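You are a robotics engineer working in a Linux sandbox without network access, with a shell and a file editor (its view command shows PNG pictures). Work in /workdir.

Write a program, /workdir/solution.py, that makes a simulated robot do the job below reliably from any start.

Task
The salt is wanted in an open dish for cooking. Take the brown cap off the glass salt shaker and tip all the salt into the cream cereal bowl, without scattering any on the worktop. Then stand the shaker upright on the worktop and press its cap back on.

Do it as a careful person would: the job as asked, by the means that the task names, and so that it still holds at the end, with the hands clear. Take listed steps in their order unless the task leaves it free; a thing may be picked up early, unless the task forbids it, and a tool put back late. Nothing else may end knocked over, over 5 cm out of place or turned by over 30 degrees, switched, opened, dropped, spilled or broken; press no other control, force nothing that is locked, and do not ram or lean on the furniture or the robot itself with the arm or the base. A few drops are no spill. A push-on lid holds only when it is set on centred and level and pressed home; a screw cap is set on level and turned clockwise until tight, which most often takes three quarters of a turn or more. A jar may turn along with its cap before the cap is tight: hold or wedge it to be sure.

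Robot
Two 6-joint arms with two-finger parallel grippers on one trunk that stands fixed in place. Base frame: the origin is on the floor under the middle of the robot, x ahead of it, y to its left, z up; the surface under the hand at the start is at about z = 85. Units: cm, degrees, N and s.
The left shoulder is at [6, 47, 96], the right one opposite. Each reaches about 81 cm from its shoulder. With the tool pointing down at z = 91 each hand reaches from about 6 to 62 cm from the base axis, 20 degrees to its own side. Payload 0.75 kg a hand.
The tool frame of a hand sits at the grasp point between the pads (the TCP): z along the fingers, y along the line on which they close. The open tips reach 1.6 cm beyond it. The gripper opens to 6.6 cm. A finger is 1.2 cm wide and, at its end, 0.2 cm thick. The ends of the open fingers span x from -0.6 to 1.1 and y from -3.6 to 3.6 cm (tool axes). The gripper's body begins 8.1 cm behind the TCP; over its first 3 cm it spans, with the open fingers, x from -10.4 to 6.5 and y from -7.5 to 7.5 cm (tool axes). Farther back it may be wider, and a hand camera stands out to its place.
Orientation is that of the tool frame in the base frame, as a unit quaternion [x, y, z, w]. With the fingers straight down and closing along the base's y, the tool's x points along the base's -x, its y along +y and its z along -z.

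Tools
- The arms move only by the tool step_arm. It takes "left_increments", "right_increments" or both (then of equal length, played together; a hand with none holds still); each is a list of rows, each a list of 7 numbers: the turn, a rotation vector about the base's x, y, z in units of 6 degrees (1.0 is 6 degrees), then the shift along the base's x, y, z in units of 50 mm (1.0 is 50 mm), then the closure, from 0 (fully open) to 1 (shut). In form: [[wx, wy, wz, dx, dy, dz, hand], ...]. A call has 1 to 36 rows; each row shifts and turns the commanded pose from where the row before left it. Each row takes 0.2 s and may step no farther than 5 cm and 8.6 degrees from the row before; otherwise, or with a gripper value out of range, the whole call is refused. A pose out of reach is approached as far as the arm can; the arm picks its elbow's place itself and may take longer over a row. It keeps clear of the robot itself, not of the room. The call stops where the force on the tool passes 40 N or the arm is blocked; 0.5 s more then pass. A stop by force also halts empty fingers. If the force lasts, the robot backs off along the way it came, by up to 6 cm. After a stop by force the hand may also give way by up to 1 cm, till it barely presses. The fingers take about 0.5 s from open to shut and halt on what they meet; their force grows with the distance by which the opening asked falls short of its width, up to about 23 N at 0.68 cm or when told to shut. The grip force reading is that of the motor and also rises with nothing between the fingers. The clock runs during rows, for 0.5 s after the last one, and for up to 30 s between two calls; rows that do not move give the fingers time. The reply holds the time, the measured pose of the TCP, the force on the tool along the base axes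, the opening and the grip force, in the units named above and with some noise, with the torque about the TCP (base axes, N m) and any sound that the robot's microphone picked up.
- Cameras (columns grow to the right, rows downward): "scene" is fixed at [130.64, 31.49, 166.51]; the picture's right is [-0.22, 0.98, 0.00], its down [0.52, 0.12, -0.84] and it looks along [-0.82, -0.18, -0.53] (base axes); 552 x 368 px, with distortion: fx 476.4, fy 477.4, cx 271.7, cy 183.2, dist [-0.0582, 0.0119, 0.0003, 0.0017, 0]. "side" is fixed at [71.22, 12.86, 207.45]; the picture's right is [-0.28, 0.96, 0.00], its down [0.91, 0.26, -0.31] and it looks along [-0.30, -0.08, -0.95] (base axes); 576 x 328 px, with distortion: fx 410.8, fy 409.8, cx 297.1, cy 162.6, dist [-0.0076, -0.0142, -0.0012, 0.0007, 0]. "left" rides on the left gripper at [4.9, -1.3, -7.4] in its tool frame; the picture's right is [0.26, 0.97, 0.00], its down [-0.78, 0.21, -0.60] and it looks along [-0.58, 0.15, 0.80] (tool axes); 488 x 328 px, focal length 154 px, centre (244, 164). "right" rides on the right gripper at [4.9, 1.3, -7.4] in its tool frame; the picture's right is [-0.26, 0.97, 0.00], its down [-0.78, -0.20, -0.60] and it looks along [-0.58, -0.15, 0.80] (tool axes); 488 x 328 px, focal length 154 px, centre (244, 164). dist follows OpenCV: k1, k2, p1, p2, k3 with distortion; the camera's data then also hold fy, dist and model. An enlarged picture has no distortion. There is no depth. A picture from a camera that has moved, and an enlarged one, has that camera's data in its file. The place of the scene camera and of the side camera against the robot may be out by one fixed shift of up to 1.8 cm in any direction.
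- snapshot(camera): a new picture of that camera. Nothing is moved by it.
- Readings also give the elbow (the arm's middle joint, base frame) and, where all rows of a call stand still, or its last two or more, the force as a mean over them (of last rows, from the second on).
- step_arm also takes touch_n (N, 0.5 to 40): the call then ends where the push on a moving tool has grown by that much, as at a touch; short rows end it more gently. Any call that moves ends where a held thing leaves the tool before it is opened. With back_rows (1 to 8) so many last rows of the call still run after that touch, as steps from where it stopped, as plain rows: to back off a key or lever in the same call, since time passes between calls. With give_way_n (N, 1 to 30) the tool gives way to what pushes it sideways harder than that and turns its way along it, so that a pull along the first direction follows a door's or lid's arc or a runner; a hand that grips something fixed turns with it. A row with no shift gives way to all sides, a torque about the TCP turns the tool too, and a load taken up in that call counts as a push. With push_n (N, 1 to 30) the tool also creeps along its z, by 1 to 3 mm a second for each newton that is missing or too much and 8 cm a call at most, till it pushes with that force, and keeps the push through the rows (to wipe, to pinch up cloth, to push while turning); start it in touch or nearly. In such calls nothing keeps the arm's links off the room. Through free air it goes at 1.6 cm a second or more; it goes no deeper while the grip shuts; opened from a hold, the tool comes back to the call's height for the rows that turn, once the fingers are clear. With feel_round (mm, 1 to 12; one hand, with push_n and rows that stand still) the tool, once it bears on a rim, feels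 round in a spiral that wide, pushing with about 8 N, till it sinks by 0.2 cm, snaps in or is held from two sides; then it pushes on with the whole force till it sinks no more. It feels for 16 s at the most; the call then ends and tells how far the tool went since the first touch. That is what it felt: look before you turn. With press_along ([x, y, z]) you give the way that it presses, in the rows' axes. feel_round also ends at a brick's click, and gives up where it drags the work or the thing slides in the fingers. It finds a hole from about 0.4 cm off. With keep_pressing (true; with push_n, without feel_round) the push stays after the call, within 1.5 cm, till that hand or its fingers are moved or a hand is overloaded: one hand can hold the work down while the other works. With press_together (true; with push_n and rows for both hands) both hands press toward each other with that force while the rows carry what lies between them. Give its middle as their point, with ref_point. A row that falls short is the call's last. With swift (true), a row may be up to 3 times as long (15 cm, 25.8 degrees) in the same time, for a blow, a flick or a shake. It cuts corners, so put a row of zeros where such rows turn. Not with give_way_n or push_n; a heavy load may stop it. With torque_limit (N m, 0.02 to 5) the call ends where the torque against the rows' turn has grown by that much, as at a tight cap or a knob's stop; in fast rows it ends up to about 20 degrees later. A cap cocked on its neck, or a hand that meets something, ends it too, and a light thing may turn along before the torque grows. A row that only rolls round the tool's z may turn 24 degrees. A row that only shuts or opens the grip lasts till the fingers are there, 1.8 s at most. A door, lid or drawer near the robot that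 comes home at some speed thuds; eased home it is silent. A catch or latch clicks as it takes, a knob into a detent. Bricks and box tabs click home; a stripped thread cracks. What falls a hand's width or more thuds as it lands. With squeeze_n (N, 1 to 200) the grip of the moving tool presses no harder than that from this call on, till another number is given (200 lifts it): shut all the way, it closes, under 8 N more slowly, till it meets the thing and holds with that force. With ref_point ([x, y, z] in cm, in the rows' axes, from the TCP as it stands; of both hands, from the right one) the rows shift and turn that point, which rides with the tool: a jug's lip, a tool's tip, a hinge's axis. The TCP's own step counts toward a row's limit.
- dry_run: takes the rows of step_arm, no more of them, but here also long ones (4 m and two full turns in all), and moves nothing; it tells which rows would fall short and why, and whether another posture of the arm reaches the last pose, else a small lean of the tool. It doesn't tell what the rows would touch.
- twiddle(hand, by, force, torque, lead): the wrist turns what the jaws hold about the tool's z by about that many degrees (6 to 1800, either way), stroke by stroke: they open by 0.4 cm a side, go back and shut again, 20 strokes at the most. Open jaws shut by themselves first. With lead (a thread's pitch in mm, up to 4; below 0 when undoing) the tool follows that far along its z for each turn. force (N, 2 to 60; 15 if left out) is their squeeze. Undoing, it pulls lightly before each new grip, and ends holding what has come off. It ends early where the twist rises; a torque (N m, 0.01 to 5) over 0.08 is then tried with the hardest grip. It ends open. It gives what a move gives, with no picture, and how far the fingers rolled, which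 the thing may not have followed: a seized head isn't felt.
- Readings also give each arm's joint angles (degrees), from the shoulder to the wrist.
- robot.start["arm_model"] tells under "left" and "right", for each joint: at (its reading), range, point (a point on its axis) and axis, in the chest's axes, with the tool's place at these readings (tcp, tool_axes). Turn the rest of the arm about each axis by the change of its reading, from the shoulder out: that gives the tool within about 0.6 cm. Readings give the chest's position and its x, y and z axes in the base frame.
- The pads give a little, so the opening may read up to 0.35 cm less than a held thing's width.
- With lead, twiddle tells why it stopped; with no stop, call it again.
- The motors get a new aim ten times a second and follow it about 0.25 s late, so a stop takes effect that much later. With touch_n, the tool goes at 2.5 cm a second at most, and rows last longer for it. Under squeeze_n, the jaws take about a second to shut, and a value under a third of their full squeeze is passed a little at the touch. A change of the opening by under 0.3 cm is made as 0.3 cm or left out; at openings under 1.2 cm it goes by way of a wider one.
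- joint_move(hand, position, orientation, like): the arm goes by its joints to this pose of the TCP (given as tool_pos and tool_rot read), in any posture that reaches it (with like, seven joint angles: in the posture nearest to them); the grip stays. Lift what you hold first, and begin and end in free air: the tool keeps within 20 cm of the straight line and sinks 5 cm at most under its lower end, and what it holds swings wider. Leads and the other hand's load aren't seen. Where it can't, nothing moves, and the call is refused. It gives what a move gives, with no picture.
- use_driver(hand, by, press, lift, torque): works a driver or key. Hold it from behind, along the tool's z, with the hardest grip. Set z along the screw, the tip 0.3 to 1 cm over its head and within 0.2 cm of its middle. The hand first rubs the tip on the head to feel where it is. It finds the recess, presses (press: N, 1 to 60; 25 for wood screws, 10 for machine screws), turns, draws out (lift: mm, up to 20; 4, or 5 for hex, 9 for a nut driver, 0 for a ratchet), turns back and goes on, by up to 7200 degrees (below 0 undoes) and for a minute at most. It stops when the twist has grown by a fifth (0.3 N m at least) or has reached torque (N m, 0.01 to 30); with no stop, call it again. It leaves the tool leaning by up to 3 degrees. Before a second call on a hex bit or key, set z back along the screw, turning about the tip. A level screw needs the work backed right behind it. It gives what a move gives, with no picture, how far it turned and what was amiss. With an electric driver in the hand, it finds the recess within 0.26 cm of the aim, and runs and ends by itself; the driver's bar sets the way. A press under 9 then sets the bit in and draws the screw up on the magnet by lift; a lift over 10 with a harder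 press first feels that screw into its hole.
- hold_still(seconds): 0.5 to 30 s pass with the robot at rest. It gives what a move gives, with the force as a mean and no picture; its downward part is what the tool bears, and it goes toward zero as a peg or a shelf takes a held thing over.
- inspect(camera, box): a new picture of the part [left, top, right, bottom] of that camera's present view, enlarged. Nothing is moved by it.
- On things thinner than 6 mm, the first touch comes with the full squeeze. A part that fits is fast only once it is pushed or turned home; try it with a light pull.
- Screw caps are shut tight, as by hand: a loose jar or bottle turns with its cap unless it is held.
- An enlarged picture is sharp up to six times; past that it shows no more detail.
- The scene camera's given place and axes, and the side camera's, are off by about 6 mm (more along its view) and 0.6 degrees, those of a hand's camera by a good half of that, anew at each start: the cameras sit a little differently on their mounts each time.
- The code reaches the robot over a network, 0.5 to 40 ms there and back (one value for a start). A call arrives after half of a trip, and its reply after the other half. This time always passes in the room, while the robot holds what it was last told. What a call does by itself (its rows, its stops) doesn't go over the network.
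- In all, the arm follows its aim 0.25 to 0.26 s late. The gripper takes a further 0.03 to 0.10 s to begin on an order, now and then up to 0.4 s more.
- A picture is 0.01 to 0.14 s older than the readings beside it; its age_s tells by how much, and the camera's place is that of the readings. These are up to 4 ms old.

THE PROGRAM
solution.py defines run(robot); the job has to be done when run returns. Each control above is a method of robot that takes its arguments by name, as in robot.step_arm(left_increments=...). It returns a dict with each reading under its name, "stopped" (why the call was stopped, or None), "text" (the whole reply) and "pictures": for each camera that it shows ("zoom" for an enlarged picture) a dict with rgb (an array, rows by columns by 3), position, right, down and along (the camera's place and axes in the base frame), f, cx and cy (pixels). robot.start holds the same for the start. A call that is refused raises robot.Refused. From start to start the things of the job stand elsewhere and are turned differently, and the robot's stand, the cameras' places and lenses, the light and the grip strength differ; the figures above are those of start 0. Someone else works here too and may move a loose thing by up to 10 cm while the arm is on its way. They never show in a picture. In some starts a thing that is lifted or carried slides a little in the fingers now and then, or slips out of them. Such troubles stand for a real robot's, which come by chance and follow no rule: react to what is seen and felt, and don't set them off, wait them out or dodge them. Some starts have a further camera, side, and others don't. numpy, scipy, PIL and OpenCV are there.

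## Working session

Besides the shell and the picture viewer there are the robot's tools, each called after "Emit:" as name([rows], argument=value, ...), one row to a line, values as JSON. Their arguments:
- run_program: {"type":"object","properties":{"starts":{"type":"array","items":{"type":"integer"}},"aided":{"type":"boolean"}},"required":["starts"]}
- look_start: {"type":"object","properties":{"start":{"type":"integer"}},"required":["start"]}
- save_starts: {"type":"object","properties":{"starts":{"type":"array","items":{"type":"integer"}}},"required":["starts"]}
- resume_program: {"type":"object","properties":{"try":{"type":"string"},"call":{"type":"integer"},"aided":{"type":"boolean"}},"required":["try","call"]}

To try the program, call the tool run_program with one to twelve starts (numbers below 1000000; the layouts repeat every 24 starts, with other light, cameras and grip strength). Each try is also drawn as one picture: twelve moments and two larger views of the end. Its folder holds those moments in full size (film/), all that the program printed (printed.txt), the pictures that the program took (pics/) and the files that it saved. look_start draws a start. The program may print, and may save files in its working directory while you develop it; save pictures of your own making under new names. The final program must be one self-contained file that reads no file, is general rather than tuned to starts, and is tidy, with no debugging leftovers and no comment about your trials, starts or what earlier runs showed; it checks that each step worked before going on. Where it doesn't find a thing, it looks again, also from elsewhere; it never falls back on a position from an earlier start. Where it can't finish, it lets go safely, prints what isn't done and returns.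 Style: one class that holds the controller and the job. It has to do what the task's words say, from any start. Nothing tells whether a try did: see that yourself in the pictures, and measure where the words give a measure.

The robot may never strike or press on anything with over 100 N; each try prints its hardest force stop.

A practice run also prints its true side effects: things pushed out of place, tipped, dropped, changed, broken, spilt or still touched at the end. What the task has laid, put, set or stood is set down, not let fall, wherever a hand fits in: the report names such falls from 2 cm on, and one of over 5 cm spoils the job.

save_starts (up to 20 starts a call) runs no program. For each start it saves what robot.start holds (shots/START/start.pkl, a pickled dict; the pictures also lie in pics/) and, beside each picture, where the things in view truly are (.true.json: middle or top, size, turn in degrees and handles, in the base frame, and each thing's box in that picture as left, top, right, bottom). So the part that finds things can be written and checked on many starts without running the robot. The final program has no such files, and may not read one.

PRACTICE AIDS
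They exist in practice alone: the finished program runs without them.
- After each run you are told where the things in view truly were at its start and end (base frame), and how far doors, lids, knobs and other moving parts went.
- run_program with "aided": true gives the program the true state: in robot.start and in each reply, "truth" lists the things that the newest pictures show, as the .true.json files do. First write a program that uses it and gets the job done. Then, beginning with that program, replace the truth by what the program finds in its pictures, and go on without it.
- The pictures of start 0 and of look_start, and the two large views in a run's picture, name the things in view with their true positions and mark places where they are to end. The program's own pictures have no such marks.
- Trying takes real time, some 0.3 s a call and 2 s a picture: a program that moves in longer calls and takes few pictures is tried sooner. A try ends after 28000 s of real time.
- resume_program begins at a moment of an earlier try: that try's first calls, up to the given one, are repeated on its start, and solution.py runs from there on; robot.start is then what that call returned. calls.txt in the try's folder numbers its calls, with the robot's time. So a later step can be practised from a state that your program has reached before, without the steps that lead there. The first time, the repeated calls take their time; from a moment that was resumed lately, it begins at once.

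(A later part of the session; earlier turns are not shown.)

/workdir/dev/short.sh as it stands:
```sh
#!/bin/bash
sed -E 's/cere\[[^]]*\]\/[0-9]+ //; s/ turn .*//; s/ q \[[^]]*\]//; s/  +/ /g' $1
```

Emit:
run_program(starts=[44,20,35,9,19,15,13,5,14,2], aided=true)

```text
start 44: the program ran to its end; ended at 275 s after 300 calls; force stops 0; side effects: none; picture: runs/033_start44/film.png
truly, at the start (base frame, cm): salt shaker middle [45.3, -2.2, 90.2], turned -99.0 degrees; cereal bowl middle [41.2, -30.9, 88.4], turned -173.0 degrees; middle worktop top [65.0, -16.0, 85.0], turned -90.0 degrees; lid middle [45.3, -2.2, 96.0], turned -99.0 degrees; right ring button middle [44.0, 39.0, 85.7], slid to -0.0 (shut 0.0, open 0.2); right minus key middle [44.0, 34.8, 85.7], slid to -0.0 (shut 0.0, open 0.2); left plus key middle [44.0, 62.6, 85.7], slid to -0.0 (shut 0.0, open 0.2); right plus key middle [44.0, 30.6, 85.7], slid to -0.0 (shut 0.0, open 0.2); lid middle [49.1, 83.4, 106.8], turned -18.0 degrees
truly, at the end (base frame, cm): salt shaker middle [45.0, -2.4, 90.2], turned -96.0 degrees; cereal bowl middle [41.2, -30.9, 88.4], turned -173.0 degrees; middle worktop top [65.0, -16.0, 85.0], turned -90.0 degrees; right minus key middle [44.0, 34.8, 85.7], slid to -0.0 (shut 0.0, open 0.2); right plus key middle [44.0, 30.6, 85.7], slid to -0.0 (shut 0.0, open 0.2); lid middle [45.0, -2.4, 96.0], turned -96.0 degrees
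truly, parts that move: right ring button slides from 0 (shut) to 2 (open) mm: -0 at the start, -0 to -0 on the way, -0 at the end; right minus key slides from 0 (shut) to 2 (open) mm: -0 at the start, -0 to -0 on the way, -0 at the end; left plus key slides from 0 (shut) to 2 (open) mm: -0 at the start, -0 to -0 on the way, -0 at the end; right plus key slides from 0 (shut) to 2 (open) mm: -0 at the start, -0 to -0 on the way, -0 at the end; cutlery drawer slides from 0 (shut) to 400 (open) mm: 0 at the start, 0 to 0 on the way, 0 at the end; grill control flap turns from 0 (shut) to 42 (open) degrees: -0 at the start, -0 to -0 on the way, -0 at the end
N+ 0.51 t7 b48 | N- 0.57 t7 b44 | N+ 0.63 t6 b49 | N- 0.75 t6 b46 | N+ 0.61 t9 b48 | N- 0.47 t8 b47

start 20: the program ran to its end; ended at 270 s after 296 calls; force stops 0; side effects: none; picture: runs/033_start20/film.png
truly, at the start (base frame, cm): salt shaker middle [45.3, -2.2, 90.2], turned -99.0 degrees; cereal bowl middle [41.2, -30.9, 88.4], turned -173.0 degrees; middle worktop top [65.0, -16.0, 85.0], turned -90.0 degrees; lid middle [45.3, -2.2, 96.0], turned -99.0 degrees; right ring button middle [44.0, 39.0, 85.7], slid to -0.0 (shut 0.0, open 0.2); right minus key middle [44.0, 34.8, 85.7], slid to -0.0 (shut 0.0, open 0.2); left plus key middle [44.0, 62.6, 85.7], slid to -0.0 (shut 0.0, open 0.2); right plus key middle [44.0, 30.6, 85.7], slid to -0.0 (shut 0.0, open 0.2); left minus key middle [44.0, 66.8, 85.7], slid to -0.0 (shut 0.0, open 0.2); left ring button middle [44.0, 71.0, 85.7], slid to -0.0 (shut 0.0, open 0.2)
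truly, at the end (base frame, cm): salt shaker middle [45.3, -2.6, 90.2], turned -99.0 degrees; cereal bowl middle [41.2, -30.9, 88.4], turned -173.0 degrees; middle worktop top [65.0, -16.0, 85.0], turned -90.0 degrees; right ring button middle [44.0, 39.0, 85.7], slid to -0.0 (shut 0.0, open 0.2); right minus key middle [44.0, 34.8, 85.7], slid to -0.0 (shut 0.0, open 0.2); right plus key middle [44.0, 30.6, 85.7], slid to -0.0 (shut 0.0, open 0.2); lid middle [45.3, -2.6, 96.0], turned -101.0 degrees; left plus key middle [44.0, 62.6, 85.7], slid to -0.0 (shut 0.0, open 0.2); left minus key middle [44.0, 66.8, 85.7], slid to -0.0 (shut 0.0, open 0.2); left ring button middle [44.0, 71.0, 85.7], slid to -0.0 (shut 0.0, open 0.2)
truly, parts that move: right ring button slides from 0 (shut) to 2 (open) mm: -0 at the start, -0 to -0 on the way, -0 at the end; right minus key slides from 0 (shut) to 2 (open) mm: -0 at the start, -0 to -0 on the way, -0 at the end; left plus key slides from 0 (shut) to 2 (open) mm: -0 at the start, -0 to -0 on the way, -0 at the end; right plus key slides from 0 (shut) to 2 (open) mm: -0 at the start, -0 to -0 on the way, -0 at the end; left minus key slides from 0 (shut) to 2 (open) mm: -0 at the start, -0 to -0 on the way, -0 at the end; left ring button slides from 0 (shut) to 2 (open) mm: -0 at the start, -0 to -0 on the way, -0 at the end; grill control flap turns from 0 (shut) to 42 (open) degrees: -0 at the start, -0 to -0 on the way, -0 at the end; cutlery drawer slides from 0 (shut) to 400 (open) mm: 0 at the start, 0 to 0 on the way, 0 at the end
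N+ 0.61 t5 b52 | N- 0.70 t6 b49 | N+ 0.46 t6 b52 | N- 0.68 t7 b48 | N+ 0.27 t7 b52! the rim | N- 0.62 t7 b49

start 35: the program ran to its end; ended at 291 s after 329 calls; force stops 0; side effects: none; picture: runs/033_start35/film.png
truly, at the start (base frame, cm): salt shaker middle [47.0, -3.9, 90.2], turned 89.0 degrees; cereal bowl middle [42.1, -27.2, 88.4], turned -69.0 degrees; middle worktop top [65.0, -16.0, 85.0], turned -90.0 degrees; lid middle [47.0, -3.9, 96.0], turned 89.0 degrees; right ring button middle [44.0, 39.0, 85.7], slid to -0.0 (shut 0.0, open 0.2); right minus key middle [44.0, 34.8, 85.7], slid to -0.0 (shut 0.0, open 0.2); left plus key middle [44.0, 62.6, 85.7], slid to -0.0 (shut 0.0, open 0.2); right plus key middle [44.0, 30.6, 85.7], slid to -0.0 (shut 0.0, open 0.2); lid middle [40.7, 83.4, 106.8], turned -18.0 degrees; left minus key middle [44.0, 66.8, 85.7], slid to -0.0 (shut 0.0, open 0.2); left ring button middle [44.0, 71.0, 85.7], slid to -0.0 (shut 0.0, open 0.2); soy sauce bottle middle [40.7, 83.4, 96.2], turned -18.0 degrees
truly, at the end (base frame, cm): salt shaker middle [45.0, -4.1, 90.2], turned 92.0 degrees; cereal bowl middle [42.1, -27.2, 88.4], turned -69.0 degrees; middle worktop top [65.0, -16.0, 85.0], turned -90.0 degrees; right ring button middle [44.0, 39.0, 85.7], slid to -0.0 (shut 0.0, open 0.2); right minus key middle [44.0, 34.8, 85.7], slid to -0.0 (shut 0.0, open 0.2); lid middle [45.0, -4.1, 96.0], turned 90.0 degrees; right plus key middle [44.0, 30.6, 85.7], slid to -0.0 (shut 0.0, open 0.2); left plus key middle [44.0, 62.6, 85.7], slid to -0.0 (shut 0.0, open 0.2); left minus key middle [44.0, 66.8, 85.7], slid to -0.0 (shut 0.0, open 0.2); lid middle [40.7, 83.4, 106.8],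 turned -18.0 degrees; left ring button middle [44.0, 71.0, 85.7], slid to -0.0 (shut 0.0, open 0.2)
truly, parts that move: right ring button slides from 0 (shut) to 2 (open) mm: -0 at the start, -0 to -0 on the way, -0 at the end; right minus key slides from 0 (shut) to 2 (open) mm: -0 at the start, -0 to -0 on the way, -0 at the end; left plus key slides from 0 (shut) to 2 (open) mm: -0 at the start, -0 to -0 on the way, -0 at the end; right plus key slides from 0 (shut) to 2 (open) mm: -0 at the start, -0 to -0 on the way, -0 at the end; left minus key slides from 0 (shut) to 2 (open) mm: -0 at the start, -0 to -0 on the way, -0 at the end; left ring button slides from 0 (shut) to 2 (open) mm: -0 at the start, -0 to -0 on the way, -0 at the end; cutlery drawer slides from 0 (shut) to 400 (open) mm: 0 at the start, 0 to 0 on the way, 0 at the end; grill control flap turns from 0 (shut) to 42 (open) degrees: -0 at the start, -0 to -0 on the way, -0 at the end
N+ 0.48 t9 b53 | N- 0.76 t7 b52 | N+ 0.74 t6 b52 | N- 0.81 t6 b51 | N+ 0.73 t6 b53 | N- 0.85 t6 b52
Setback: the cap has caught on the rim

start 9: the program ran to its end; ended at 311 s after 349 calls; force stops 0; side effects: none; picture: runs/033_start9/film.png
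truly, at the start (base frame, cm): salt shaker middle [53.2, -6.1, 90.2], turned 150.0 degrees; cereal bowl middle [43.5, -23.4, 88.4], turned 55.0 degrees; middle worktop top [55.0, -11.0, 85.0], turned -90.0 degrees; right ring button middle [34.0, 44.0, 85.7], slid to -0.0 (shut 0.0, open 0.2); right minus key middle [34.0, 39.8, 85.7], slid to -0.0 (shut 0.0, open 0.2); right plus key middle [34.0, 35.6, 85.7], slid to -0.0 (shut 0.0, open 0.2); lid middle [53.2, -6.1, 96.0], turned 150.0 degrees; left plus key middle [34.0, 67.6, 85.7], slid to -0.0 (shut 0.0, open 0.2); left minus key middle [34.0, 71.8, 85.7], slid to -0.0 (shut 0.0, open 0.2); left ring button middle [34.0, 76.0, 85.7], slid to -0.0 (shut 0.0, open 0.2); lid middle [49.8, 85.4, 106.8], turned -18.0 degrees
truly, at the end (base frame, cm): salt shaker middle [40.7, -2.0, 90.2], turned 151.0 degrees; cereal bowl middle [43.5, -23.4, 88.4], turned 55.0 degrees; middle worktop top [55.0, -11.0, 85.0], turned -90.0 degrees; right ring button middle [34.0, 44.0, 85.7], slid to -0.0 (shut 0.0, open 0.2); right minus key middle [34.0, 39.8, 85.7], slid to -0.0 (shut 0.0, open 0.2); right plus key middle [34.0, 35.6, 85.7], slid to -0.0 (shut 0.0, open 0.2); lid middle [40.7, -2.0, 96.0], turned 146.0 degrees
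truly, parts that move: right ring button slides from 0 (shut) to 2 (open) mm: -0 at the start, -0 to -0 on the way, -0 at the end; right minus key slides from 0 (shut) to 2 (open) mm: -0 at the start, -0 to -0 on the way, -0 at the end; right plus key slides from 0 (shut) to 2 (open) mm: -0 at the start, -0 to -0 on the way, -0 at the end; left plus key slides from 0 (shut) to 2 (open) mm: -0 at the start, -0 to -0 on the way, -0 at the end; left minus key slides from 0 (shut) to 2 (open) mm: -0 at the start, -0 to -0 on the way, -0 at the end; left ring button slides from 0 (shut) to 2 (open) mm: -0 at the start, -0 to -0 on the way, -0 at the end; cutlery drawer slides from 0 (shut) to 400 (open) mm: 0 at the start, 0 to 0 on the way, 0 at the end
N+ 0.56 t7 b60 | N- 0.89 t5 b59 | N+ 0.84 t6 b59 | N- 0.88 t5 b60 | N+ 0.72 t6 b59 | N- 0.77 t5 b59

start 19: the program ran to its end; ended at 282 s after 301 calls; force stops 0; side effects: none; picture: runs/033_start19/film.png
truly, at the start (base frame, cm): salt shaker middle [48.2, -2.0, 90.2], turned -83.0 degrees; cereal bowl middle [60.9, -16.9, 88.4], turned 96.0 degrees; middle worktop top [60.0, -11.0, 85.0], turned -90.0 degrees; right ring button middle [39.0, 44.0, 85.7], slid to -0.0 (shut 0.0, open 0.2); right minus key middle [39.0, 39.8, 85.7], slid to -0.0 (shut 0.0, open 0.2); lid middle [48.2, -2.0, 96.0], turned -83.0 degrees; right plus key middle [39.0, 35.6, 85.7], slid to -0.0 (shut 0.0, open 0.2); left plus key middle [39.0, 67.6, 85.7], slid to -0.0 (shut 0.0, open 0.2); left minus key middle [39.0, 71.8, 85.7], slid to -0.0 (shut 0.0, open 0.2)
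truly, at the end (base frame, cm): salt shaker middle [47.9, -1.6, 90.2], turned -78.0 degrees; cereal bowl middle [60.9, -16.9, 88.4], turned 96.0 degrees; middle worktop top [60.0, -11.0, 85.0], turned -90.0 degrees; right ring button middle [39.0, 44.0, 85.7], slid to -0.0 (shut 0.0, open 0.2); right minus key middle [39.0, 39.8, 85.7], slid to -0.0 (shut 0.0, open 0.2); lid middle [47.9, -1.6, 96.0], turned -89.0 degrees
truly, parts that move: right ring button slides from 0 (shut) to 2 (open) mm: -0 at the start, -0 to -0 on the way, -0 at the end; right minus key slides from 0 (shut) to 2 (open) mm: -0 at the start, -0 to -0 on the way, -0 at the end; right plus key slides from 0 (shut) to 2 (open) mm: -0 at the start, -0 to -0 on the way, -0 at the end; left plus key slides from 0 (shut) to 2 (open) mm: -0 at the start, -0 to -0 on the way, -0 at the end; left minus key slides from 0 (shut) to 2 (open) mm: -0 at the start, -0 to -0 on the way, -0 at the end; cutlery drawer slides from 0 (shut) to 400 (open) mm: 0 at the start, 0 to 0 on the way, 0 at the end; grill control flap turns from 0 (shut) to 42 (open) degrees: -0 at the start, -0 to -0 on the way, -0 at the end
N+ 0.78 t6 b49 | N- 0.91 t8 b45 | N+ 0.62 t7 b48 | N- 0.83 t8 b44 | N+ 0.72 t5 b49 | N- 0.85 t6 b46

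start 15: the program ran to its end; ended at 262 s after 295 calls; force stops 0; side effects: none; picture: runs/033_start15/film.png
truly, at the start (base frame, cm): salt shaker middle [44.0, -1.3, 90.2], turned 150.0 degrees; cereal bowl middle [64.1, -26.4, 88.4], turned -48.0 degrees; middle worktop top [60.0, -11.0, 85.0], turned -90.0 degrees; lid middle [44.0, -1.3, 96.0], turned 150.0 degrees; right ring button middle [39.0, 44.0, 85.7], slid to -0.0 (shut 0.0, open 0.2); right minus key middle [39.0, 39.8, 85.7], slid to -0.0 (shut 0.0, open 0.2); right plus key middle [39.0, 35.6, 85.7], slid to -0.0 (shut 0.0, open 0.2); left plus key middle [39.0, 67.6, 85.7], slid to -0.0 (shut 0.0, open 0.2); left minus key middle [39.0, 71.8, 85.7], slid to -0.0 (shut 0.0, open 0.2); left ring button middle [39.0, 76.0, 85.7], slid to -0.0 (shut 0.0, open 0.2)
truly, at the end (base frame, cm): salt shaker middle [41.9, -0.9, 90.2], turned 148.0 degrees; cereal bowl middle [64.1, -26.4, 88.4], turned -48.0 degrees; middle worktop top [60.0, -11.0, 85.0], turned -90.0 degrees; right ring button middle [39.0, 44.0, 85.7], slid to -0.0 (shut 0.0, open 0.2); right minus key middle [39.0, 39.8, 85.7], slid to -0.0 (shut 0.0, open 0.2); right plus key middle [39.0, 35.6, 85.7], slid to -0.0 (shut 0.0, open 0.2); lid middle [41.9, -0.9, 96.0], turned 142.0 degrees; left plus key middle [39.0, 67.6, 85.7], slid to -0.0 (shut 0.0, open 0.2); left minus key middle [39.0, 71.8, 85.7], slid to -0.0 (shut 0.0, open 0.2)
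truly, parts that move: right ring button slides from 0 (shut) to 2 (open) mm: -0 at the start, -0 to -0 on the way, -0 at the end; right minus key slides from 0 (shut) to 2 (open) mm: -0 at the start, -0 to -0 on the way, -0 at the end; right plus key slides from 0 (shut) to 2 (open) mm: -0 at the start, -0 to -0 on the way, -0 at the end; left plus key slides from 0 (shut) to 2 (open) mm: -0 at the start, -0 to -0 on the way, -0 at the end; left minus key slides from 0 (shut) to 2 (open) mm: -0 at the start, -0 to -0 on the way, -0 at the end; left ring button slides from 0 (shut) to 2 (open) mm: -0 at the start, -0 to -0 on the way, -0 at the end; cutlery drawer slides from 0 (shut) to 400 (open) mm: 0 at the start, 0 to 0 on the way, 0 at the end; grill control flap turns from 0 (shut) to 42 (open) degrees: -0 at the start, -0 to -0 on the way, -0 at the end
N+ 0.72 t6 b64 | N- 0.77 t6 b62 | N+ 0.73 t4 b64 | N- 0.82 t4 b63 | N+ 0.86 t7 b62 | N- 0.81 t5 b61

start 13: the program ran to its end; ended at 340 s after 390 calls; force stops 0; side effects: none; picture: runs/033_start13/film.png
truly, at the start (base frame, cm): salt shaker middle [54.1, 4.1, 90.2], turned -37.0 degrees; cereal bowl middle [45.5, -12.5, 88.4], turned -21.0 degrees; middle worktop top [60.0, -1.0, 85.0], turned -90.0 degrees; lid middle [54.1, 4.1, 96.0], turned -37.0 degrees
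truly, at the end (base frame, cm): salt shaker middle [44.5, 10.3, 90.2], turned -40.0 degrees; cereal bowl middle [45.5, -12.5, 88.4], turned -21.0 degrees; middle worktop top [60.0, -1.0, 85.0], turned -90.0 degrees; right plus key middle [39.0, 45.6, 85.7], slid to -0.0 (shut 0.0, open 0.2); right minus key middle [39.0, 49.8, 85.7], slid to -0.0 (shut 0.0, open 0.2); right ring button middle [39.0, 54.0, 85.7], slid to -0.0 (shut 0.0, open 0.2); lid middle [44.5, 10.3, 96.0], turned -51.0 degrees
truly, parts that move: right plus key slides from 0 (shut) to 2 (open) mm: -0 at the start, -0 to -0 on the way, -0 at the end; right minus key slides from 0 (shut) to 2 (open) mm: -0 at the start, -0 to -0 on the way, -0 at the end; right ring button slides from 0 (shut) to 2 (open) mm: -0 at the start, -0 to -0 on the way, -0 at the end; cutlery drawer slides from 0 (shut) to 400 (open) mm: 0 at the start, 0 to 0 on the way, 0 at the end; grill control flap turns from 0 (shut) to 42 (open) degrees: -0 at the start, -0 to -0 on the way, -0 at the end
N+ 0.70 t7 b65 | N- 0.82 t7 b65 | N+ 0.62 t7 b66 | N- 0.70 t7 b65 | N+ 0.65 t7 b66 | N- 0.79 t6 b65

start 5: the program ran to its end; ended at 271 s after 299 calls; force stops 0; side effects: none; picture: runs/033_start5/film.png
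truly, at the start (base frame, cm): salt shaker middle [33.1, 10.2, 90.2], turned -178.0 degrees; cereal bowl middle [48.9, 0.8, 88.4], turned -90.0 degrees; middle worktop top [60.0, 9.0, 85.0], turned -90.0 degrees; lid middle [33.1, 10.2, 96.0], turned -178.0 degrees; dish rack middle [61.8, -39.9, 97.4], turned -90.0 degrees; drip tray middle [61.1, -43.5, 88.4], turned -90.0 degrees
truly, at the end (base frame, cm): salt shaker middle [32.8, 10.6, 90.2], turned -175.0 degrees; cereal bowl middle [48.9, 0.8, 88.4], turned -90.0 degrees; middle worktop top [60.0, 9.0, 85.0], turned -90.0 degrees; right plus key middle [39.0, 55.6, 85.7], slid to -0.0 (shut 0.0, open 0.2); right minus key middle [39.0, 59.8, 85.7], slid to -0.0 (shut 0.0, open 0.2); right ring button middle [39.0, 64.0, 85.7], slid to -0.0 (shut 0.0, open 0.2); lid middle [32.8, 10.6, 96.0], turned 164.0 degrees
truly, parts that move: right plus key slides from 0 (shut) to 2 (open) mm: -0 at the start, -0 to -0 on the way, -0 at the end; right minus key slides from 0 (shut) to 2 (open) mm: -0 at the start, -0 to -0 on the way, -0 at the end; right ring button slides from 0 (shut) to 2 (open) mm: -0 at the start, -0 to -0 on the way, -0 at the end; cutlery drawer slides from 0 (shut) to 400 (open) mm: 0 at the start, 0 to 0 on the way, 0 at the end; hob power button slides from 0 (shut) to 2 (open) mm: -0 at the start, -0 to -0 on the way, -0 at the end
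N+ 0.65 t5 b87 | N- 0.63 t5 b86 | N+ 0.79 t5 b85 | N- 0.75 t7 b85 | N+ 0.74 t6 b85 | N- 0.67 t5 b86

start 14: the program ran to its end; ended at 264 s after 280 calls; force stops 0; side effects: none; picture: runs/033_start14/film.png
truly, at the start (base frame, cm): salt shaker middle [36.1, 20.5, 90.2], turned 134.0 degrees; cereal bowl middle [48.0, -5.8, 88.4], turned 128.0 degrees; middle worktop top [60.0, 9.0, 85.0], turned -90.0 degrees; lid middle [36.1, 20.5, 96.0], turned 134.0 degrees; dish rack middle [61.8, -39.9, 97.4], turned -90.0 degrees; drip tray middle [61.1, -43.5, 88.4], turned -90.0 degrees
truly, at the end (base frame, cm): salt shaker middle [35.5, 20.3, 90.2], turned 134.0 degrees; cereal bowl middle [48.0, -5.8, 88.4], turned 128.0 degrees; middle worktop top [60.0, 9.0, 85.0], turned -90.0 degrees; lid middle [35.5, 20.3, 96.0], turned 136.0 degrees; right plus key middle [39.0, 55.6, 85.7], slid to -0.0 (shut 0.0, open 0.2); right minus key middle [39.0, 59.8, 85.7], slid to -0.0 (shut 0.0, open 0.2); right ring button middle [39.0, 64.0, 85.7], slid to -0.0 (shut 0.0, open 0.2)
truly, parts that move: right plus key slides from 0 (shut) to 2 (open) mm: -0 at the start, -0 to -0 on the way, -0 at the end; right minus key slides from 0 (shut) to 2 (open) mm: -0 at the start, -0 to -0 on the way, -0 at the end; right ring button slides from 0 (shut) to 2 (open) mm: -0 at the start, -0 to -0 on the way, -0 at the end; cutlery drawer slides from 0 (shut) to 400 (open) mm: 0 at the start, 0 to 0 on the way, 0 at the end; grill control flap turns from 0 (shut) to 42 (open) degrees: -0 at the start, -0 to -0 on the way, -0 at the end
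N+ 0.78 t5 b96 | N- 0.72 t5 b96 | N+ 0.79 t5 b96 | N- 0.74 t5 b96 | N+ 0.75 t5 b97 | N- 0.78 t5 b97

start 2: the program ran to its end; ended at 308 s after 343 calls; force stops 0; side effects: none; picture: runs/033_start2/film.png
truly, at the start (base frame, cm): salt shaker middle [46.0, 15.9, 90.2], turned -16.0 degrees; cereal bowl middle [40.7, -16.2, 88.4], turned -29.0 degrees; middle worktop top [60.0, -1.0, 85.0], turned -90.0 degrees; lid middle [46.0, 15.9, 96.0], turned -16.0 degrees; dish rack middle [61.8, -49.9, 97.4], turned -90.0 degrees; drip tray middle [61.1, -53.5, 88.4], turned -90.0 degrees; right plus key middle [39.0, 45.6, 85.7], slid to -0.0 (shut 0.0, open 0.2)
truly, at the end (base frame, cm): salt shaker middle [42.4, 12.7, 90.2], turned -14.0 degrees; cereal bowl middle [40.7, -16.2, 88.4], turned -29.0 degrees; middle worktop top [60.0, -1.0, 85.0], turned -90.0 degrees; right plus key middle [39.0, 45.6, 85.7], slid to -0.0 (shut 0.0, open 0.2); right minus key middle [39.0, 49.8, 85.7], slid to -0.0 (shut 0.0, open 0.2); right ring button middle [39.0, 54.0, 85.7], slid to -0.0 (shut 0.0, open 0.2); lid middle [42.4, 12.7, 96.0], turned -18.0 degrees
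truly, parts that move: right plus key slides from 0 (shut) to 2 (open) mm: -0 at the start, -0 to -0 on the way, -0 at the end; right minus key slides from 0 (shut) to 2 (open) mm: -0 at the start, -0 to -0 on the way, -0 at the end; right ring button slides from 0 (shut) to 2 (open) mm: -0 at the start, -0 to -0 on the way, -0 at the end; grill control flap turns from 0 (shut) to 42 (open) degrees: -0 at the start, -0 to -0 on the way, -0 at the end; cutlery drawer slides from 0 (shut) to 400 (open) mm: 0 at the start, 0 to 0 on the way, 0 at the end
N+ 0.68 t5 b73 | N- 0.80 t6 b74 | N+ 0.67 t5 b74 | N- 0.76 t6 b74 | N+ 0.67 t6 b74 | N- 0.81 t8 b73
```

```bash
cd /workdir; for s in 20 35; do grep -B13 -m1 'caught on' runs/033_start$s/log.txt | sed -E 's/cere\[[^]]*\]\/[0-9]+ //; s/  +/ /g' | cut -c1-165; echo; done; dev/short.sh runs/033_start20/log.txt | awk '/> sight_shaker left/{c++} c==3' | sed -n 8,22p | cut -c1-150
```

```text
 122.4 #138 FIT46 open_shape [44.46 -2.66 95.14] [-3.7 -0.8] d [-0.55 1.25 1.26] q 0.81 | salt[44.7, -1.9, 90.2]/0 lid[44.9, -3.3, 98.8]/1
 122.4 #139 step l n=8 [42.99 -2.27 98.7 ] F [ 20. -17. -2.] w 3.49
 124.8 #140 step l n=1 [42.87 -2.05 99.09] F [ 20. -16. -2.] w 3.49
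 125.5 #142 FIT47 cap_shape [43.37 -2.37 97.94] [-24.4 6.8] d [-0.06 0.01 -0.01] q 0.56 | salt[44.7, -1.9, 90.2]/0 lid[43.8, -1.8, 98.7]/24
 125.5 #143 FIT48 open_shape [44.36 -2.67 95.21] [-3.7 -1.4] d [-0.1 -0.01 0.07] q 0.86 | salt[44.7, -1.9, 90.2]/0 lid[43.8, -1.8, 98.7]/24
 125.5 #144 step l n=1 [42.59 -1.97 98.39] F [ 16. -12. 1.] w 3.49
 126.5 #145 step l n=2 [42.35 -2.13 97.48] F [10. -7. -2.] w 3.49
 127.5 #146 step l n=1 [42.53 -2.07 97.62] F [ 3. -4. -2.] w 3.49
 128.2 #147 step l n=2 [43.12 -2.35 97.67] F [ 0. 1. -3.] w 3.49
 129.1 #148 step l n=9 [43.85 -2.69 97.23] F [ 4. -2. -3.] w 3.49
 131.4 #149 step l n=8 [44.7 -2.79 97.33] F [11. -7. -2.] w 3.49
 133.6 #150 step l n=6 [45.11 -3.06 97.03] F [ 9. -5. -2.] w 3.49
 135.3 > keep_cap_aside
 135.3 #151 step l n=6 [ 45.22 -3.15 101.4 ] F [-2. 2. -9.] w 3.49
 137.0 #152 step l n=6 [ 47.48 7.89 102.43] F [ 20. -11. -1.] w 3.49
```

```bash
cd /workdir; cat dev/mkd.sh; wc -l dev/head.py dev/body.py; cat dev/head.py
```

```text
#!/bin/bash
cd /workdir; cat dev/head.py dev/body.py > dev/main.py
(cat dev/main.py; echo "TRACED='check_salt park withdraw better_place carry_plan pour_yaw find_things sight_shaker close_in lower set_down move_shaker hold_shaker take_cap_off pour aim_at_bowl stand_shaker set_cap_on press_cap_home recover let_go keep_cap_aside retake_shaker'.split()"; [ -n "$1" ] && cat dev/$1.py; cat dev/wrap.py) > solution.py
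  369 dev/head.py
  667 dev/body.py
 1036 total
"""Uncap the salt shaker, empty it into the cereal bowl, stand it up and press the cap back on.

The right hand holds the shaker by its neck and pours; the left hand works the cap. Things are
found by their outlines, and every grip and fit is guided by the camera of the hand that makes it.
Lengths are in cm, angles in degrees.
"""
from collections import namedtuple

import cv2
import numpy as np
from scipy.interpolate import PchipInterpolator
from scipy.ndimage import gaussian_filter, gaussian_filter1d
from scipy.spatial.transform import Rotation

UP = np.array([0.0, 0.0, 1.0])
TOP = 85.0
CAP_R, CAP_H, CAP_MID = 1.85, 3.6, 11.0
MOUTH_R, MOUTH_INNER_R, MOUTH_H = 1.58, 1.39, 10.4
MOUTH_Z = MOUTH_H - CAP_MID
BOWL_R, BOWL_H = 7.4, 6.8
NO_CAP = np.zeros((0, 3, 3))
GLASS_R = PchipInterpolator([0.3, 1, 1.5, 2, 3, 4, 5, 6, 7, 8, 8.5, 9.2, MOUTH_H],
                            [2.68, 2.79, 2.82, 2.81, 2.68, 2.49, 2.19, 1.88, 1.65, 1.5, 1.5, 1.53, MOUTH_R])

# Grips on the standing shaker: height over the worktop, pitch of the tool, opening beforehand.
NECK_GRIP = (7.5, 12.0, 6.6)
CAP_GRIP = (12.2, 25.0, 5.0)
FULL_OPENING = 6.6
WORK_AREA = (24, -48), (80, 38)
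FAIR, CLEAR = 0.46, 0.54  # the quality of an outline's match
PARKED = {'left': np.array([28, 44, TOP + 32]), 'right': np.array([25, -26, TOP + 33])}
# Where a hand looks for the shaker from: how far back and to the left of its usual place.
VIEWPOINTS = [(0, 0), (8, 6), (5, -7), (-6, 0)]
# Pouring: roll and pitch of the tool; the mouth's place ahead of, left of and above the bowl's foot.
POUR_ENTRY = [(0, 15, -4, -2, 20), (35, 15, -4, -2, 19), (65, 15, -4, -2, 17)]
POUR = [(85, 15, 0, -2.5, 14.3), (130, 15, 0, -2.2, 13.7), (150, 13, 0, -1.2, 14.3), (180, 6, 0, 0, 16.5)]
POUR_EXIT = [(130, 15, 0, -1, 16), (70, 15, 0, 0, 18), (0, 15, 0, 0, 20.5)]
# Hooking the cap over the mouth: its tilt, and its opening's place beside and above the mouth.
HOOK = [(24, 0.6, 0.35), (24, 0.6, 0.35), (24, -0.2, 0.25), (14, -0.5, -0.05), (7, -0.8, -0.25), (2, -1.0, -0.8)]
# Base, shoulder and elbow: how they follow from a posture, what they do to it, and their play.
BIG_JOINTS = np.array([[1, 0, 0, 0, 0, 0], [0, 1, 0, 0, 0, 0], [0, -1, 1, 0, 0, 0]]).T
JOINT_EFFECT = np.array([[1, 0, 0, 0, 0, 0], [0, 1, 1, 0, 0, 0], [0, 0, 1, 0, 0, 0]])
PLAY = np.array([0.15, 1.0, 0.36])
# The edges of a finger as its hand's camera sees them, in the tool frame with y from the pad's face.
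FINGER_EDGES = np.array([[[-1.18, 0.18, -3], [0.21, -0.18, 1.07]], [[0.21, -0.18, 1.07], [1.07, -0.18, 1.07]],
                         [[1.07, 0.02, 1.07], [1.94, 1.64, -3]]])
# Balls (x, y, z, radius) in the tool frame that enclose a hand.
HULL = np.array([[0.3, side * y, z, r] for side in (1, -1)
                 for y, z, r in ((3.4, 0.5, 1), (4, -3, 1.7), (4.5, -6, 2.5), (5.3, -9.7, 2.8))]
                + [[0, 0, -9.7, 3], [4.2, 0, -8.5, 2.6], [-5, 0, -10.5, 3], [-9.5, 0, -10.5, 3.2],
                   [0, 0, -14, 3.8], [0, 0, -19, 3.8]])

Match = namedtuple('Match', 'centre axis quality')


# Geometry

def length(v):
    return np.linalg.norm(v, axis=-1)


def unit(v):
    return v / np.linalg.norm(v, axis=-1, keepdims=True)


def turn_matrix(vector):
    return Rotation.from_rotvec(vector, degrees=True).as_matrix()


def turn_vector(matrix):
    return Rotation.from_matrix(matrix).as_rotvec(degrees=True)


def angle(a, b):
    return np.degrees(np.arctan2(length(np.cross(a, b)), a @ b))


def align(a, b):
    """The shortest turn that takes direction a to direction b."""
    normal = np.cross(a, b)
    return turn_matrix(normal / max(length(normal), 1e-9) * angle(a, b))


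def euler(a, b, c):
    angles = np.stack(np.broadcast_arrays(a, b, c), -1)
    return Rotation.from_euler('ZYZ', angles.reshape(-1, 3), degrees=True).as_matrix().reshape(angles.shape + (3,))


def attitude(yaw, pitch, roll=0.0):
    """Tool axes for fingers that point along yaw and by pitch below level."""
    return euler(yaw, np.add(pitch, 90.0), roll)


def heading(yaw):
    return attitude(yaw, 0.0)[..., 2]


def on_top(place, height):
    """The point at this height over the worktop, straight above or below place."""
    return np.asarray(place) * [1, 1, 0] + (TOP + height) * UP


def level_grid(low, high, height, step):
    x, y = np.meshgrid(np.arange(low[0], high[0], step), np.arange(low[1], high[1], step), indexing='ij')
    return np.stack([x, y, np.full_like(x, TOP + height)], -1)


def bowl_clearance(centres, radii, bowl):
    """The least gap between a set of balls and the bowl."""
    beside = np.maximum(length((centres - bowl)[..., :2]) - BOWL_R, 0)
    above = np.maximum(centres[..., 2] - TOP - BOWL_H, 0)
    return (np.hypot(beside, above) - radii).min(-1)


def hand_clearance(place, axes, bowl):
    return bowl_clearance(place[..., None, :] + HULL[:, :3] @ np.swapaxes(axes, -1, -2), HULL[:, 3], bowl)


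# Outlines. Each takes the eye in the thing's frame (z along its axis, x toward the eye) and gives
# the outline's parts. A part has rows of (point, tangent, point inside); the brown cap comes first.

def flanks(height, radius, eye):
    cosine = (radius + np.gradient(radius, height) * (eye[2] - height)) / eye[0]
    sine = np.sqrt(np.clip(1 - cosine ** 2, 0, 1))
    sides = [np.c_[radius * cosine, side * radius * sine, height] for side in (1, -1)]
    return [np.stack([x, np.gradient(x, axis=0), x * UP], 1)[np.abs(cosine) < 0.95] for x in sides]


def arc(height, radius, middle, half, count):
    a = middle + np.linspace(-half, half, count)
    points = np.c_[radius * np.cos(a), radius * np.sin(a), np.full(count, height)]
    return np.stack([points, np.cross(UP, points), 0 * points], 1)


def glass_flanks(eye, up_to):
    height = np.arange(1, up_to, 0.25)
    return flanks(height - CAP_MID, GLASS_R(height), eye)


def cap_shape(eye):
    height = np.linspace(-1, 1, 16) * (CAP_H / 2 - 0.25)
    near = np.arccos(min(CAP_R / eye[0], 1))
    parts = flanks(height, np.full(16, CAP_R), eye)
    for end in (CAP_H / 2, -CAP_H / 2):
        faces_eye = (eye[2] - end) * end > 0
        parts.append(arc(end, CAP_R, np.pi, np.pi - near - 0.25, 16) if faces_eye
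                     else arc(end, CAP_R, 0, near - 0.25, 16))
    return [np.vstack(parts)]


def capped_shape(eye):
    """The closed shaker, about the middle of its cap."""
    return cap_shape(eye) + glass_flanks(eye, 8.9)


def open_shape(eye):
    """The open shaker, about the place for the middle of its cap."""
    rims = [arc(MOUTH_Z, MOUTH_R, 0, 1.2, 24)]
    if eye[2] - MOUTH_Z > 0.12 * eye[0]:
        rims = [arc(MOUTH_Z, radius, 0, 3.07, 44) for radius in (MOUTH_R, MOUTH_INNER_R)]
    return [NO_CAP, np.vstack(rims)] + glass_flanks(eye, MOUTH_H - 0.2)


def rim_shape(eye):
    """The bowl's rim, about its middle."""
    return [NO_CAP, arc(0, BOWL_R, 0, 3.1, 80)]


# Pictures

def project(picture, points):
    offset = points - picture['position']
    depth = np.maximum(offset @ picture['along'], 0.3)
    x, y = offset @ picture['right'] / depth, offset @ picture['down'] / depth
    if 'dist' in picture:
        k1, k2, p1, p2, _ = picture['dist']
        s = np.minimum(x * x + y * y, 1.5)
        k = 1 + k1 * s + k2 * s * s
        x, y = x * k + 2 * p1 * x * y + p2 * (s + 2 * x * x), y * k + p1 * (s + 2 * y * y) + 2 * p2 * x * y
    return np.stack([picture['cx'] + picture['f'] * x, picture['cy'] + picture.get('fy', picture['f']) * y], -1)


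def pixels_per_cm(picture, point):
    return picture['f'] / max((point - picture['position']) @ picture['along'], 3.0)


def inside(picture, pixels, margin=2):
    size = np.array(picture['rgb'].shape[1::-1])
    return np.all((pixels >= margin) & (pixels < size - margin), -1)


def sample(image, pixels):
    table = pixels.astype(np.float32).reshape(-1, pixels.shape[-2], 2)
    values = cv2.remap(image, table, None, cv2.INTER_LINEAR, borderMode=cv2.BORDER_REPLICATE)
    return values.reshape(pixels.shape[:-1] + image.shape[2:])


def tones(picture, blur):
    """Redness, yellowness and brightness of each pixel, on a log scale."""
    red, green, blue = cv2.split(np.log(cv2.GaussianBlur(picture['rgb'], (0, 0), blur).astype(np.float32) + 4))
    return np.dstack([red - green, green - blue, green])


def brownish(tone):
    red, yellow = tone[..., 0], tone[..., 1]
    return (np.clip((red + yellow - 0.1) / 0.25, 0, 1) * np.clip(red / 0.15, 0, 1)
            * np.exp(-0.5 * ((red - yellow - 0.03) / 0.15) ** 2))


def creamy(tone):
    return np.exp(-0.5 * (((tone[..., 0] - 0.07) / 0.2) ** 2 + ((tone[..., 1] - 0.22) / 0.3) ** 2))


def cap_likeness(picture, centre):
    """How much each pixel resembles the brownest colour round the supposed middle of the cap."""
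    tone = tones(picture, 1.0)
    x, y = np.meshgrid(*[np.linspace(-1.3, 1.3, 11)] * 2)
    patch = sample(tone, project(picture, centre + np.outer(x, picture['right']) + np.outer(y, picture['down'])))
    own = np.median(patch[np.argsort(-brownish(patch))[:70]], 0)
    hue = own[:2] / max(length(own[:2]), 1e-6)
    off = tone - own
    spread = (off[..., :2] @ hue / 0.16) ** 2 + (off[..., :2] @ [hue[1], -hue[0]] / 0.08) ** 2 + (off[..., 2] / 0.8) ** 2
    return (np.exp(-0.5 * spread) * min(1.0, 2 * brownish(own))).astype(np.float32)


def shows_grains(picture, rim):
    """Whether a patch within this rim is grainy, unlike the bowl's smooth glaze."""
    scale = pixels_per_cm(picture, rim)
    light = tones(picture, 0.04 * scale)[..., 2]
    grain = gaussian_filter(np.minimum(np.abs(light - gaussian_filter(light, 0.15 * scale)), 0.08), 0.4 * scale)
    grid = level_grid(rim - 6, rim + 6, BOWL_H, 0.2)
    return np.percentile(sample(grain, project(picture, grid))[length(grid - rim) < 6], 97) > 0.045


def view_frame(picture, centre, axis):
    side = unit(np.cross(axis, picture['position'] - centre + 1e-6))
    return np.column_stack([np.cross(side, axis), side, axis])


def outline(picture, shape, centre, axis):
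    """A shape's outline points, their pixels, the outward normals there, and the part of each."""
    frame = view_frame(picture, centre, axis)
    parts = shape((picture['position'] - centre) @ frame)
    points, tangents, inner = np.moveaxis(np.vstack(parts) @ frame.T, 1, 0)
    pixels = project(picture, centre + points)
    normals = unit((project(picture, centre + points + 0.01 * tangents) - pixels)[:, ::-1] * [1, -1] + 1e-12)
    normals[np.sum(normals * (pixels - project(picture, centre + inner)), 1) < 0] *= -1
    return centre + points, pixels, normals, np.repeat(np.arange(len(parts)), [len(part) for part in parts])


def scan(picture, shape, grid):
    """The places of a level grid where the upright shape best matches the picture, best first."""
    scale = pixels_per_cm(picture, grid.mean((0, 1)))
    blur = max(0.9, 0.2 * scale)
    red, green, blue = cv2.split(np.log(picture['rgb'].astype(np.float32) + 20))
    layers = np.dstack([(red + green + blue) / 3, 2 * (red - green), 2 * (green - blue)])
    du, dv = (blur * gaussian_filter(layers, (blur, blur, 0), order=order) for order in ((0, 1, 0), (1, 0, 0)))
    tensor = np.dstack([(du * du).sum(2), 2 * (du * dv).sum(2), (dv * dv).sum(2)])
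    colour = {capped_shape: brownish, rim_shape: creamy}.get(shape, lambda tone: 1 - brownish(tone))
    score = 0.3 + 0.7 * colour(sample(tones(picture, 1.6 * blur), project(picture, grid)))
    for i in range(0, grid.shape[0], 20):
        for j in range(0, grid.shape[1], 20):
            tile = grid[i:i + 20, j:j + 20]
            middle = tile.mean((0, 1))
            points, _, normals, _ = outline(picture, shape, middle, UP)
            pixels, (u, v) = project(picture, tile[:, :, None] + (points - middle)[::2]), normals[::2].T
            local = sample(tensor, pixels)
            across = np.abs((local * np.c_[u * u, u * v, v * v]).sum(-1))
            edge = np.maximum(np.sqrt(across) - 1.5 * np.sqrt(np.abs(local[..., 0] + local[..., 2] - across)), 0)
            score[i:i + 20, j:j + 20] *= (edge / (edge + 0.018) * inside(picture, pixels)).mean(-1)
    found = []
    for _ in range(3):
        best = np.unravel_index(score.argmax(), score.shape)
        found.append((score[best], grid[best]))
        score[length(grid - grid[best]) < 4] = 0
    return found


def edge_profiles(picture, likeness, shape, centre, axis, reach):
    """Edge strength across the outline at each of its points, and how each moves with the pose."""
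    points, pixels, normals, part = outline(picture, shape, centre, axis)
    shown = inside(picture, pixels, 3)
    points, pixels, normals, part = points[shown], pixels[shown], normals[shown], part[shown]
    if len(points) < 12:
        return None
    scale = pixels_per_cm(picture, centre)
    half = int(reach * scale) + 8
    strips = (pixels[:, None, None] + np.arange(-half, half + 1)[:, None] * normals[:, None, None]
              + np.linspace(-3, 3, 5)[:, None, None] * (normals[:, ::-1] * [1, -1])[:, None, None])
    light = np.log(sample(picture['rgb'], strips).astype(np.float32) + 20)
    across, shading = (length(gaussian_filter1d(light.mean(1), blur, axis=1, order=1)) for blur in (1.0, 3.5))
    along = length(gaussian_filter1d(light[:, 3:].mean(1) - light[:, :2].mean(1), 1.5, axis=1)) / 4.5
    edge = np.maximum(across - along, 0)
    sharp = np.maximum(edge - shading, 0)
    strength, on_cap = sharp / (sharp + 0.01), part == 0
    if on_cap.any():
        k, n = max(2, int(0.06 * scale)), 2 * half + 1
        brown = np.pad(sample(likeness, strips).mean(1), ((0, 0), (4 * k, 4 * k)), 'edge')
        within, beyond = np.maximum(brown[:, 3 * k:3 * k + n], 0.8 * brown[:, k:k + n]), brown[:, 5 * k:5 * k + n]
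        border = 2 * edge / (edge + 0.06) * np.sqrt(within) * (1 - 0.7 * beyond) + 0.3 * np.maximum(within - beyond, 0)
        strength[on_cap] = border[on_cap]
    moves = list(np.eye(3)) + [np.radians(np.cross(e, points - centre)) for e in np.eye(3)]
    jacobian = np.stack([np.sum(normals * (project(picture, points + 0.01 * m) - pixels), 1) / 0.01 for m in moves], 1)
    return strength * inside(picture, strips[:, 2], 1), jacobian, part


def fit(picture, shape, centre, axis, doubt):
    """The best match of the shape near the given pose; doubt is (across, deep, tilt)."""
    random = np.random.default_rng(0)
    likeness = cap_likeness(picture, centre)
    sight = unit(centre - picture['position'])
    deep = np.outer(sight, sight)
    basis = np.zeros((6, 5))
    basis[:3, :3] = doubt[0] * (np.eye(3) - deep) + doubt[1] * deep
    basis[3:, 3:] = doubt[2] * view_frame(picture, centre, axis)[:, :2]
    weights = np.linspace(2, 0.05, 60) ** 2
    weights /= weights.sum()
    state, covariance = np.zeros(5), np.eye(5)
    for stage in range(5):
        pose = centre + basis[:3] @ state, turn_matrix(basis[3:] @ state) @ axis
        spread = basis @ np.linalg.cholesky(covariance)
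        reach = 3 * np.linalg.norm((np.eye(3) - deep) @ spread[:3], 2) + 0.3 * np.linalg.norm(spread[3:], 2) + 0.1
        profiles = edge_profiles(picture, likeness, shape, *pose, min(reach, 4))
        if profiles is None:
            return Match(centre, axis, 0.0)
        strength, jacobian, part = profiles
        half, rows = strength.shape[1] // 2, np.arange(len(strength))
        if stage == 4:
            met = strength[:, half - 1:half + 2].max(1) / np.where(part == 0, 2, 1)
            parts = [met[part == i].mean() for i in (1, 2, 3) if np.sum(part == i) >= 8 and part[0] > 0]
            return Match(*pose, (met.mean() + min(parts, default=met.mean())) / 2)
        gain, origin = jacobian @ basis, state
        for _ in range(4):
            root = np.linalg.cholesky(covariance)
            soft = gaussian_filter1d(strength, max(0.6, np.median(length(gain @ root)) / 5), axis=1)
            soft *= strength.max(1).mean() / max(soft.max(1).mean(), 1e-6)
            trials = np.vstack([state, state + random.standard_normal((1500, 5)) @ root.T])
            share, index = np.modf(np.clip((trials - origin) @ gain.T + half, 0, 2 * half - 1e-3))
            index = index.astype(int)
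            score = (soft[rows, index] * (1 - share) + soft[rows, index + 1] * share).sum(1) - 0.5 * (trials ** 2).sum(1)
            best = trials[np.argsort(-score)[:len(weights)]]
            state = weights @ best
            covariance = ((best - state).T * weights) @ (best - state) + 0.15 * covariance + 1e-7 * np.eye(5)
        if stage < 2:
            covariance = 2 * covariance


def best_of(matches):
    return max(matches, key=lambda match: match.quality)


def mount_error(picture, place, axes, opening):
    """How far the open fingers are seen from their known place (tool frame), and the match's quality."""
    random = np.random.default_rng(0)
    edges = FINGER_EDGES + [0, opening / 2, 0]
    first, last = np.vstack([edges, edges[:, ::-1] * [1, -1, 1]]).transpose(1, 0, 2)[:, :, None] @ axes.T
    points = place + first + (last - first) * np.linspace(0.08, 0.92, 13)[:, None]
    normals = unit((project(picture, place + last) - project(picture, place + first))[..., ::-1] * [1, -1])
    error = np.zeros(3)
    for spread, blur in ((0.6, 3), (0.3, 2), (0.15, 1.2), (0.07, 1), (0.03, 1)):
        light = np.log(cv2.GaussianBlur(picture['rgb'].astype(np.float32).mean(2), (0, 0), blur) + 10)
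        trials = error + spread * random.standard_normal((600, 3))
        pixels = project(picture, points + (trials @ axes.T)[:, None, None])
        contrast = sample(light, pixels + blur * normals) - sample(light, pixels - blur * normals)
        score = (contrast / (np.abs(contrast) + 0.5)).mean((1, 2))
        error = trials[np.argsort(-score)[:10]].mean(0)
    return error, score.max()
```

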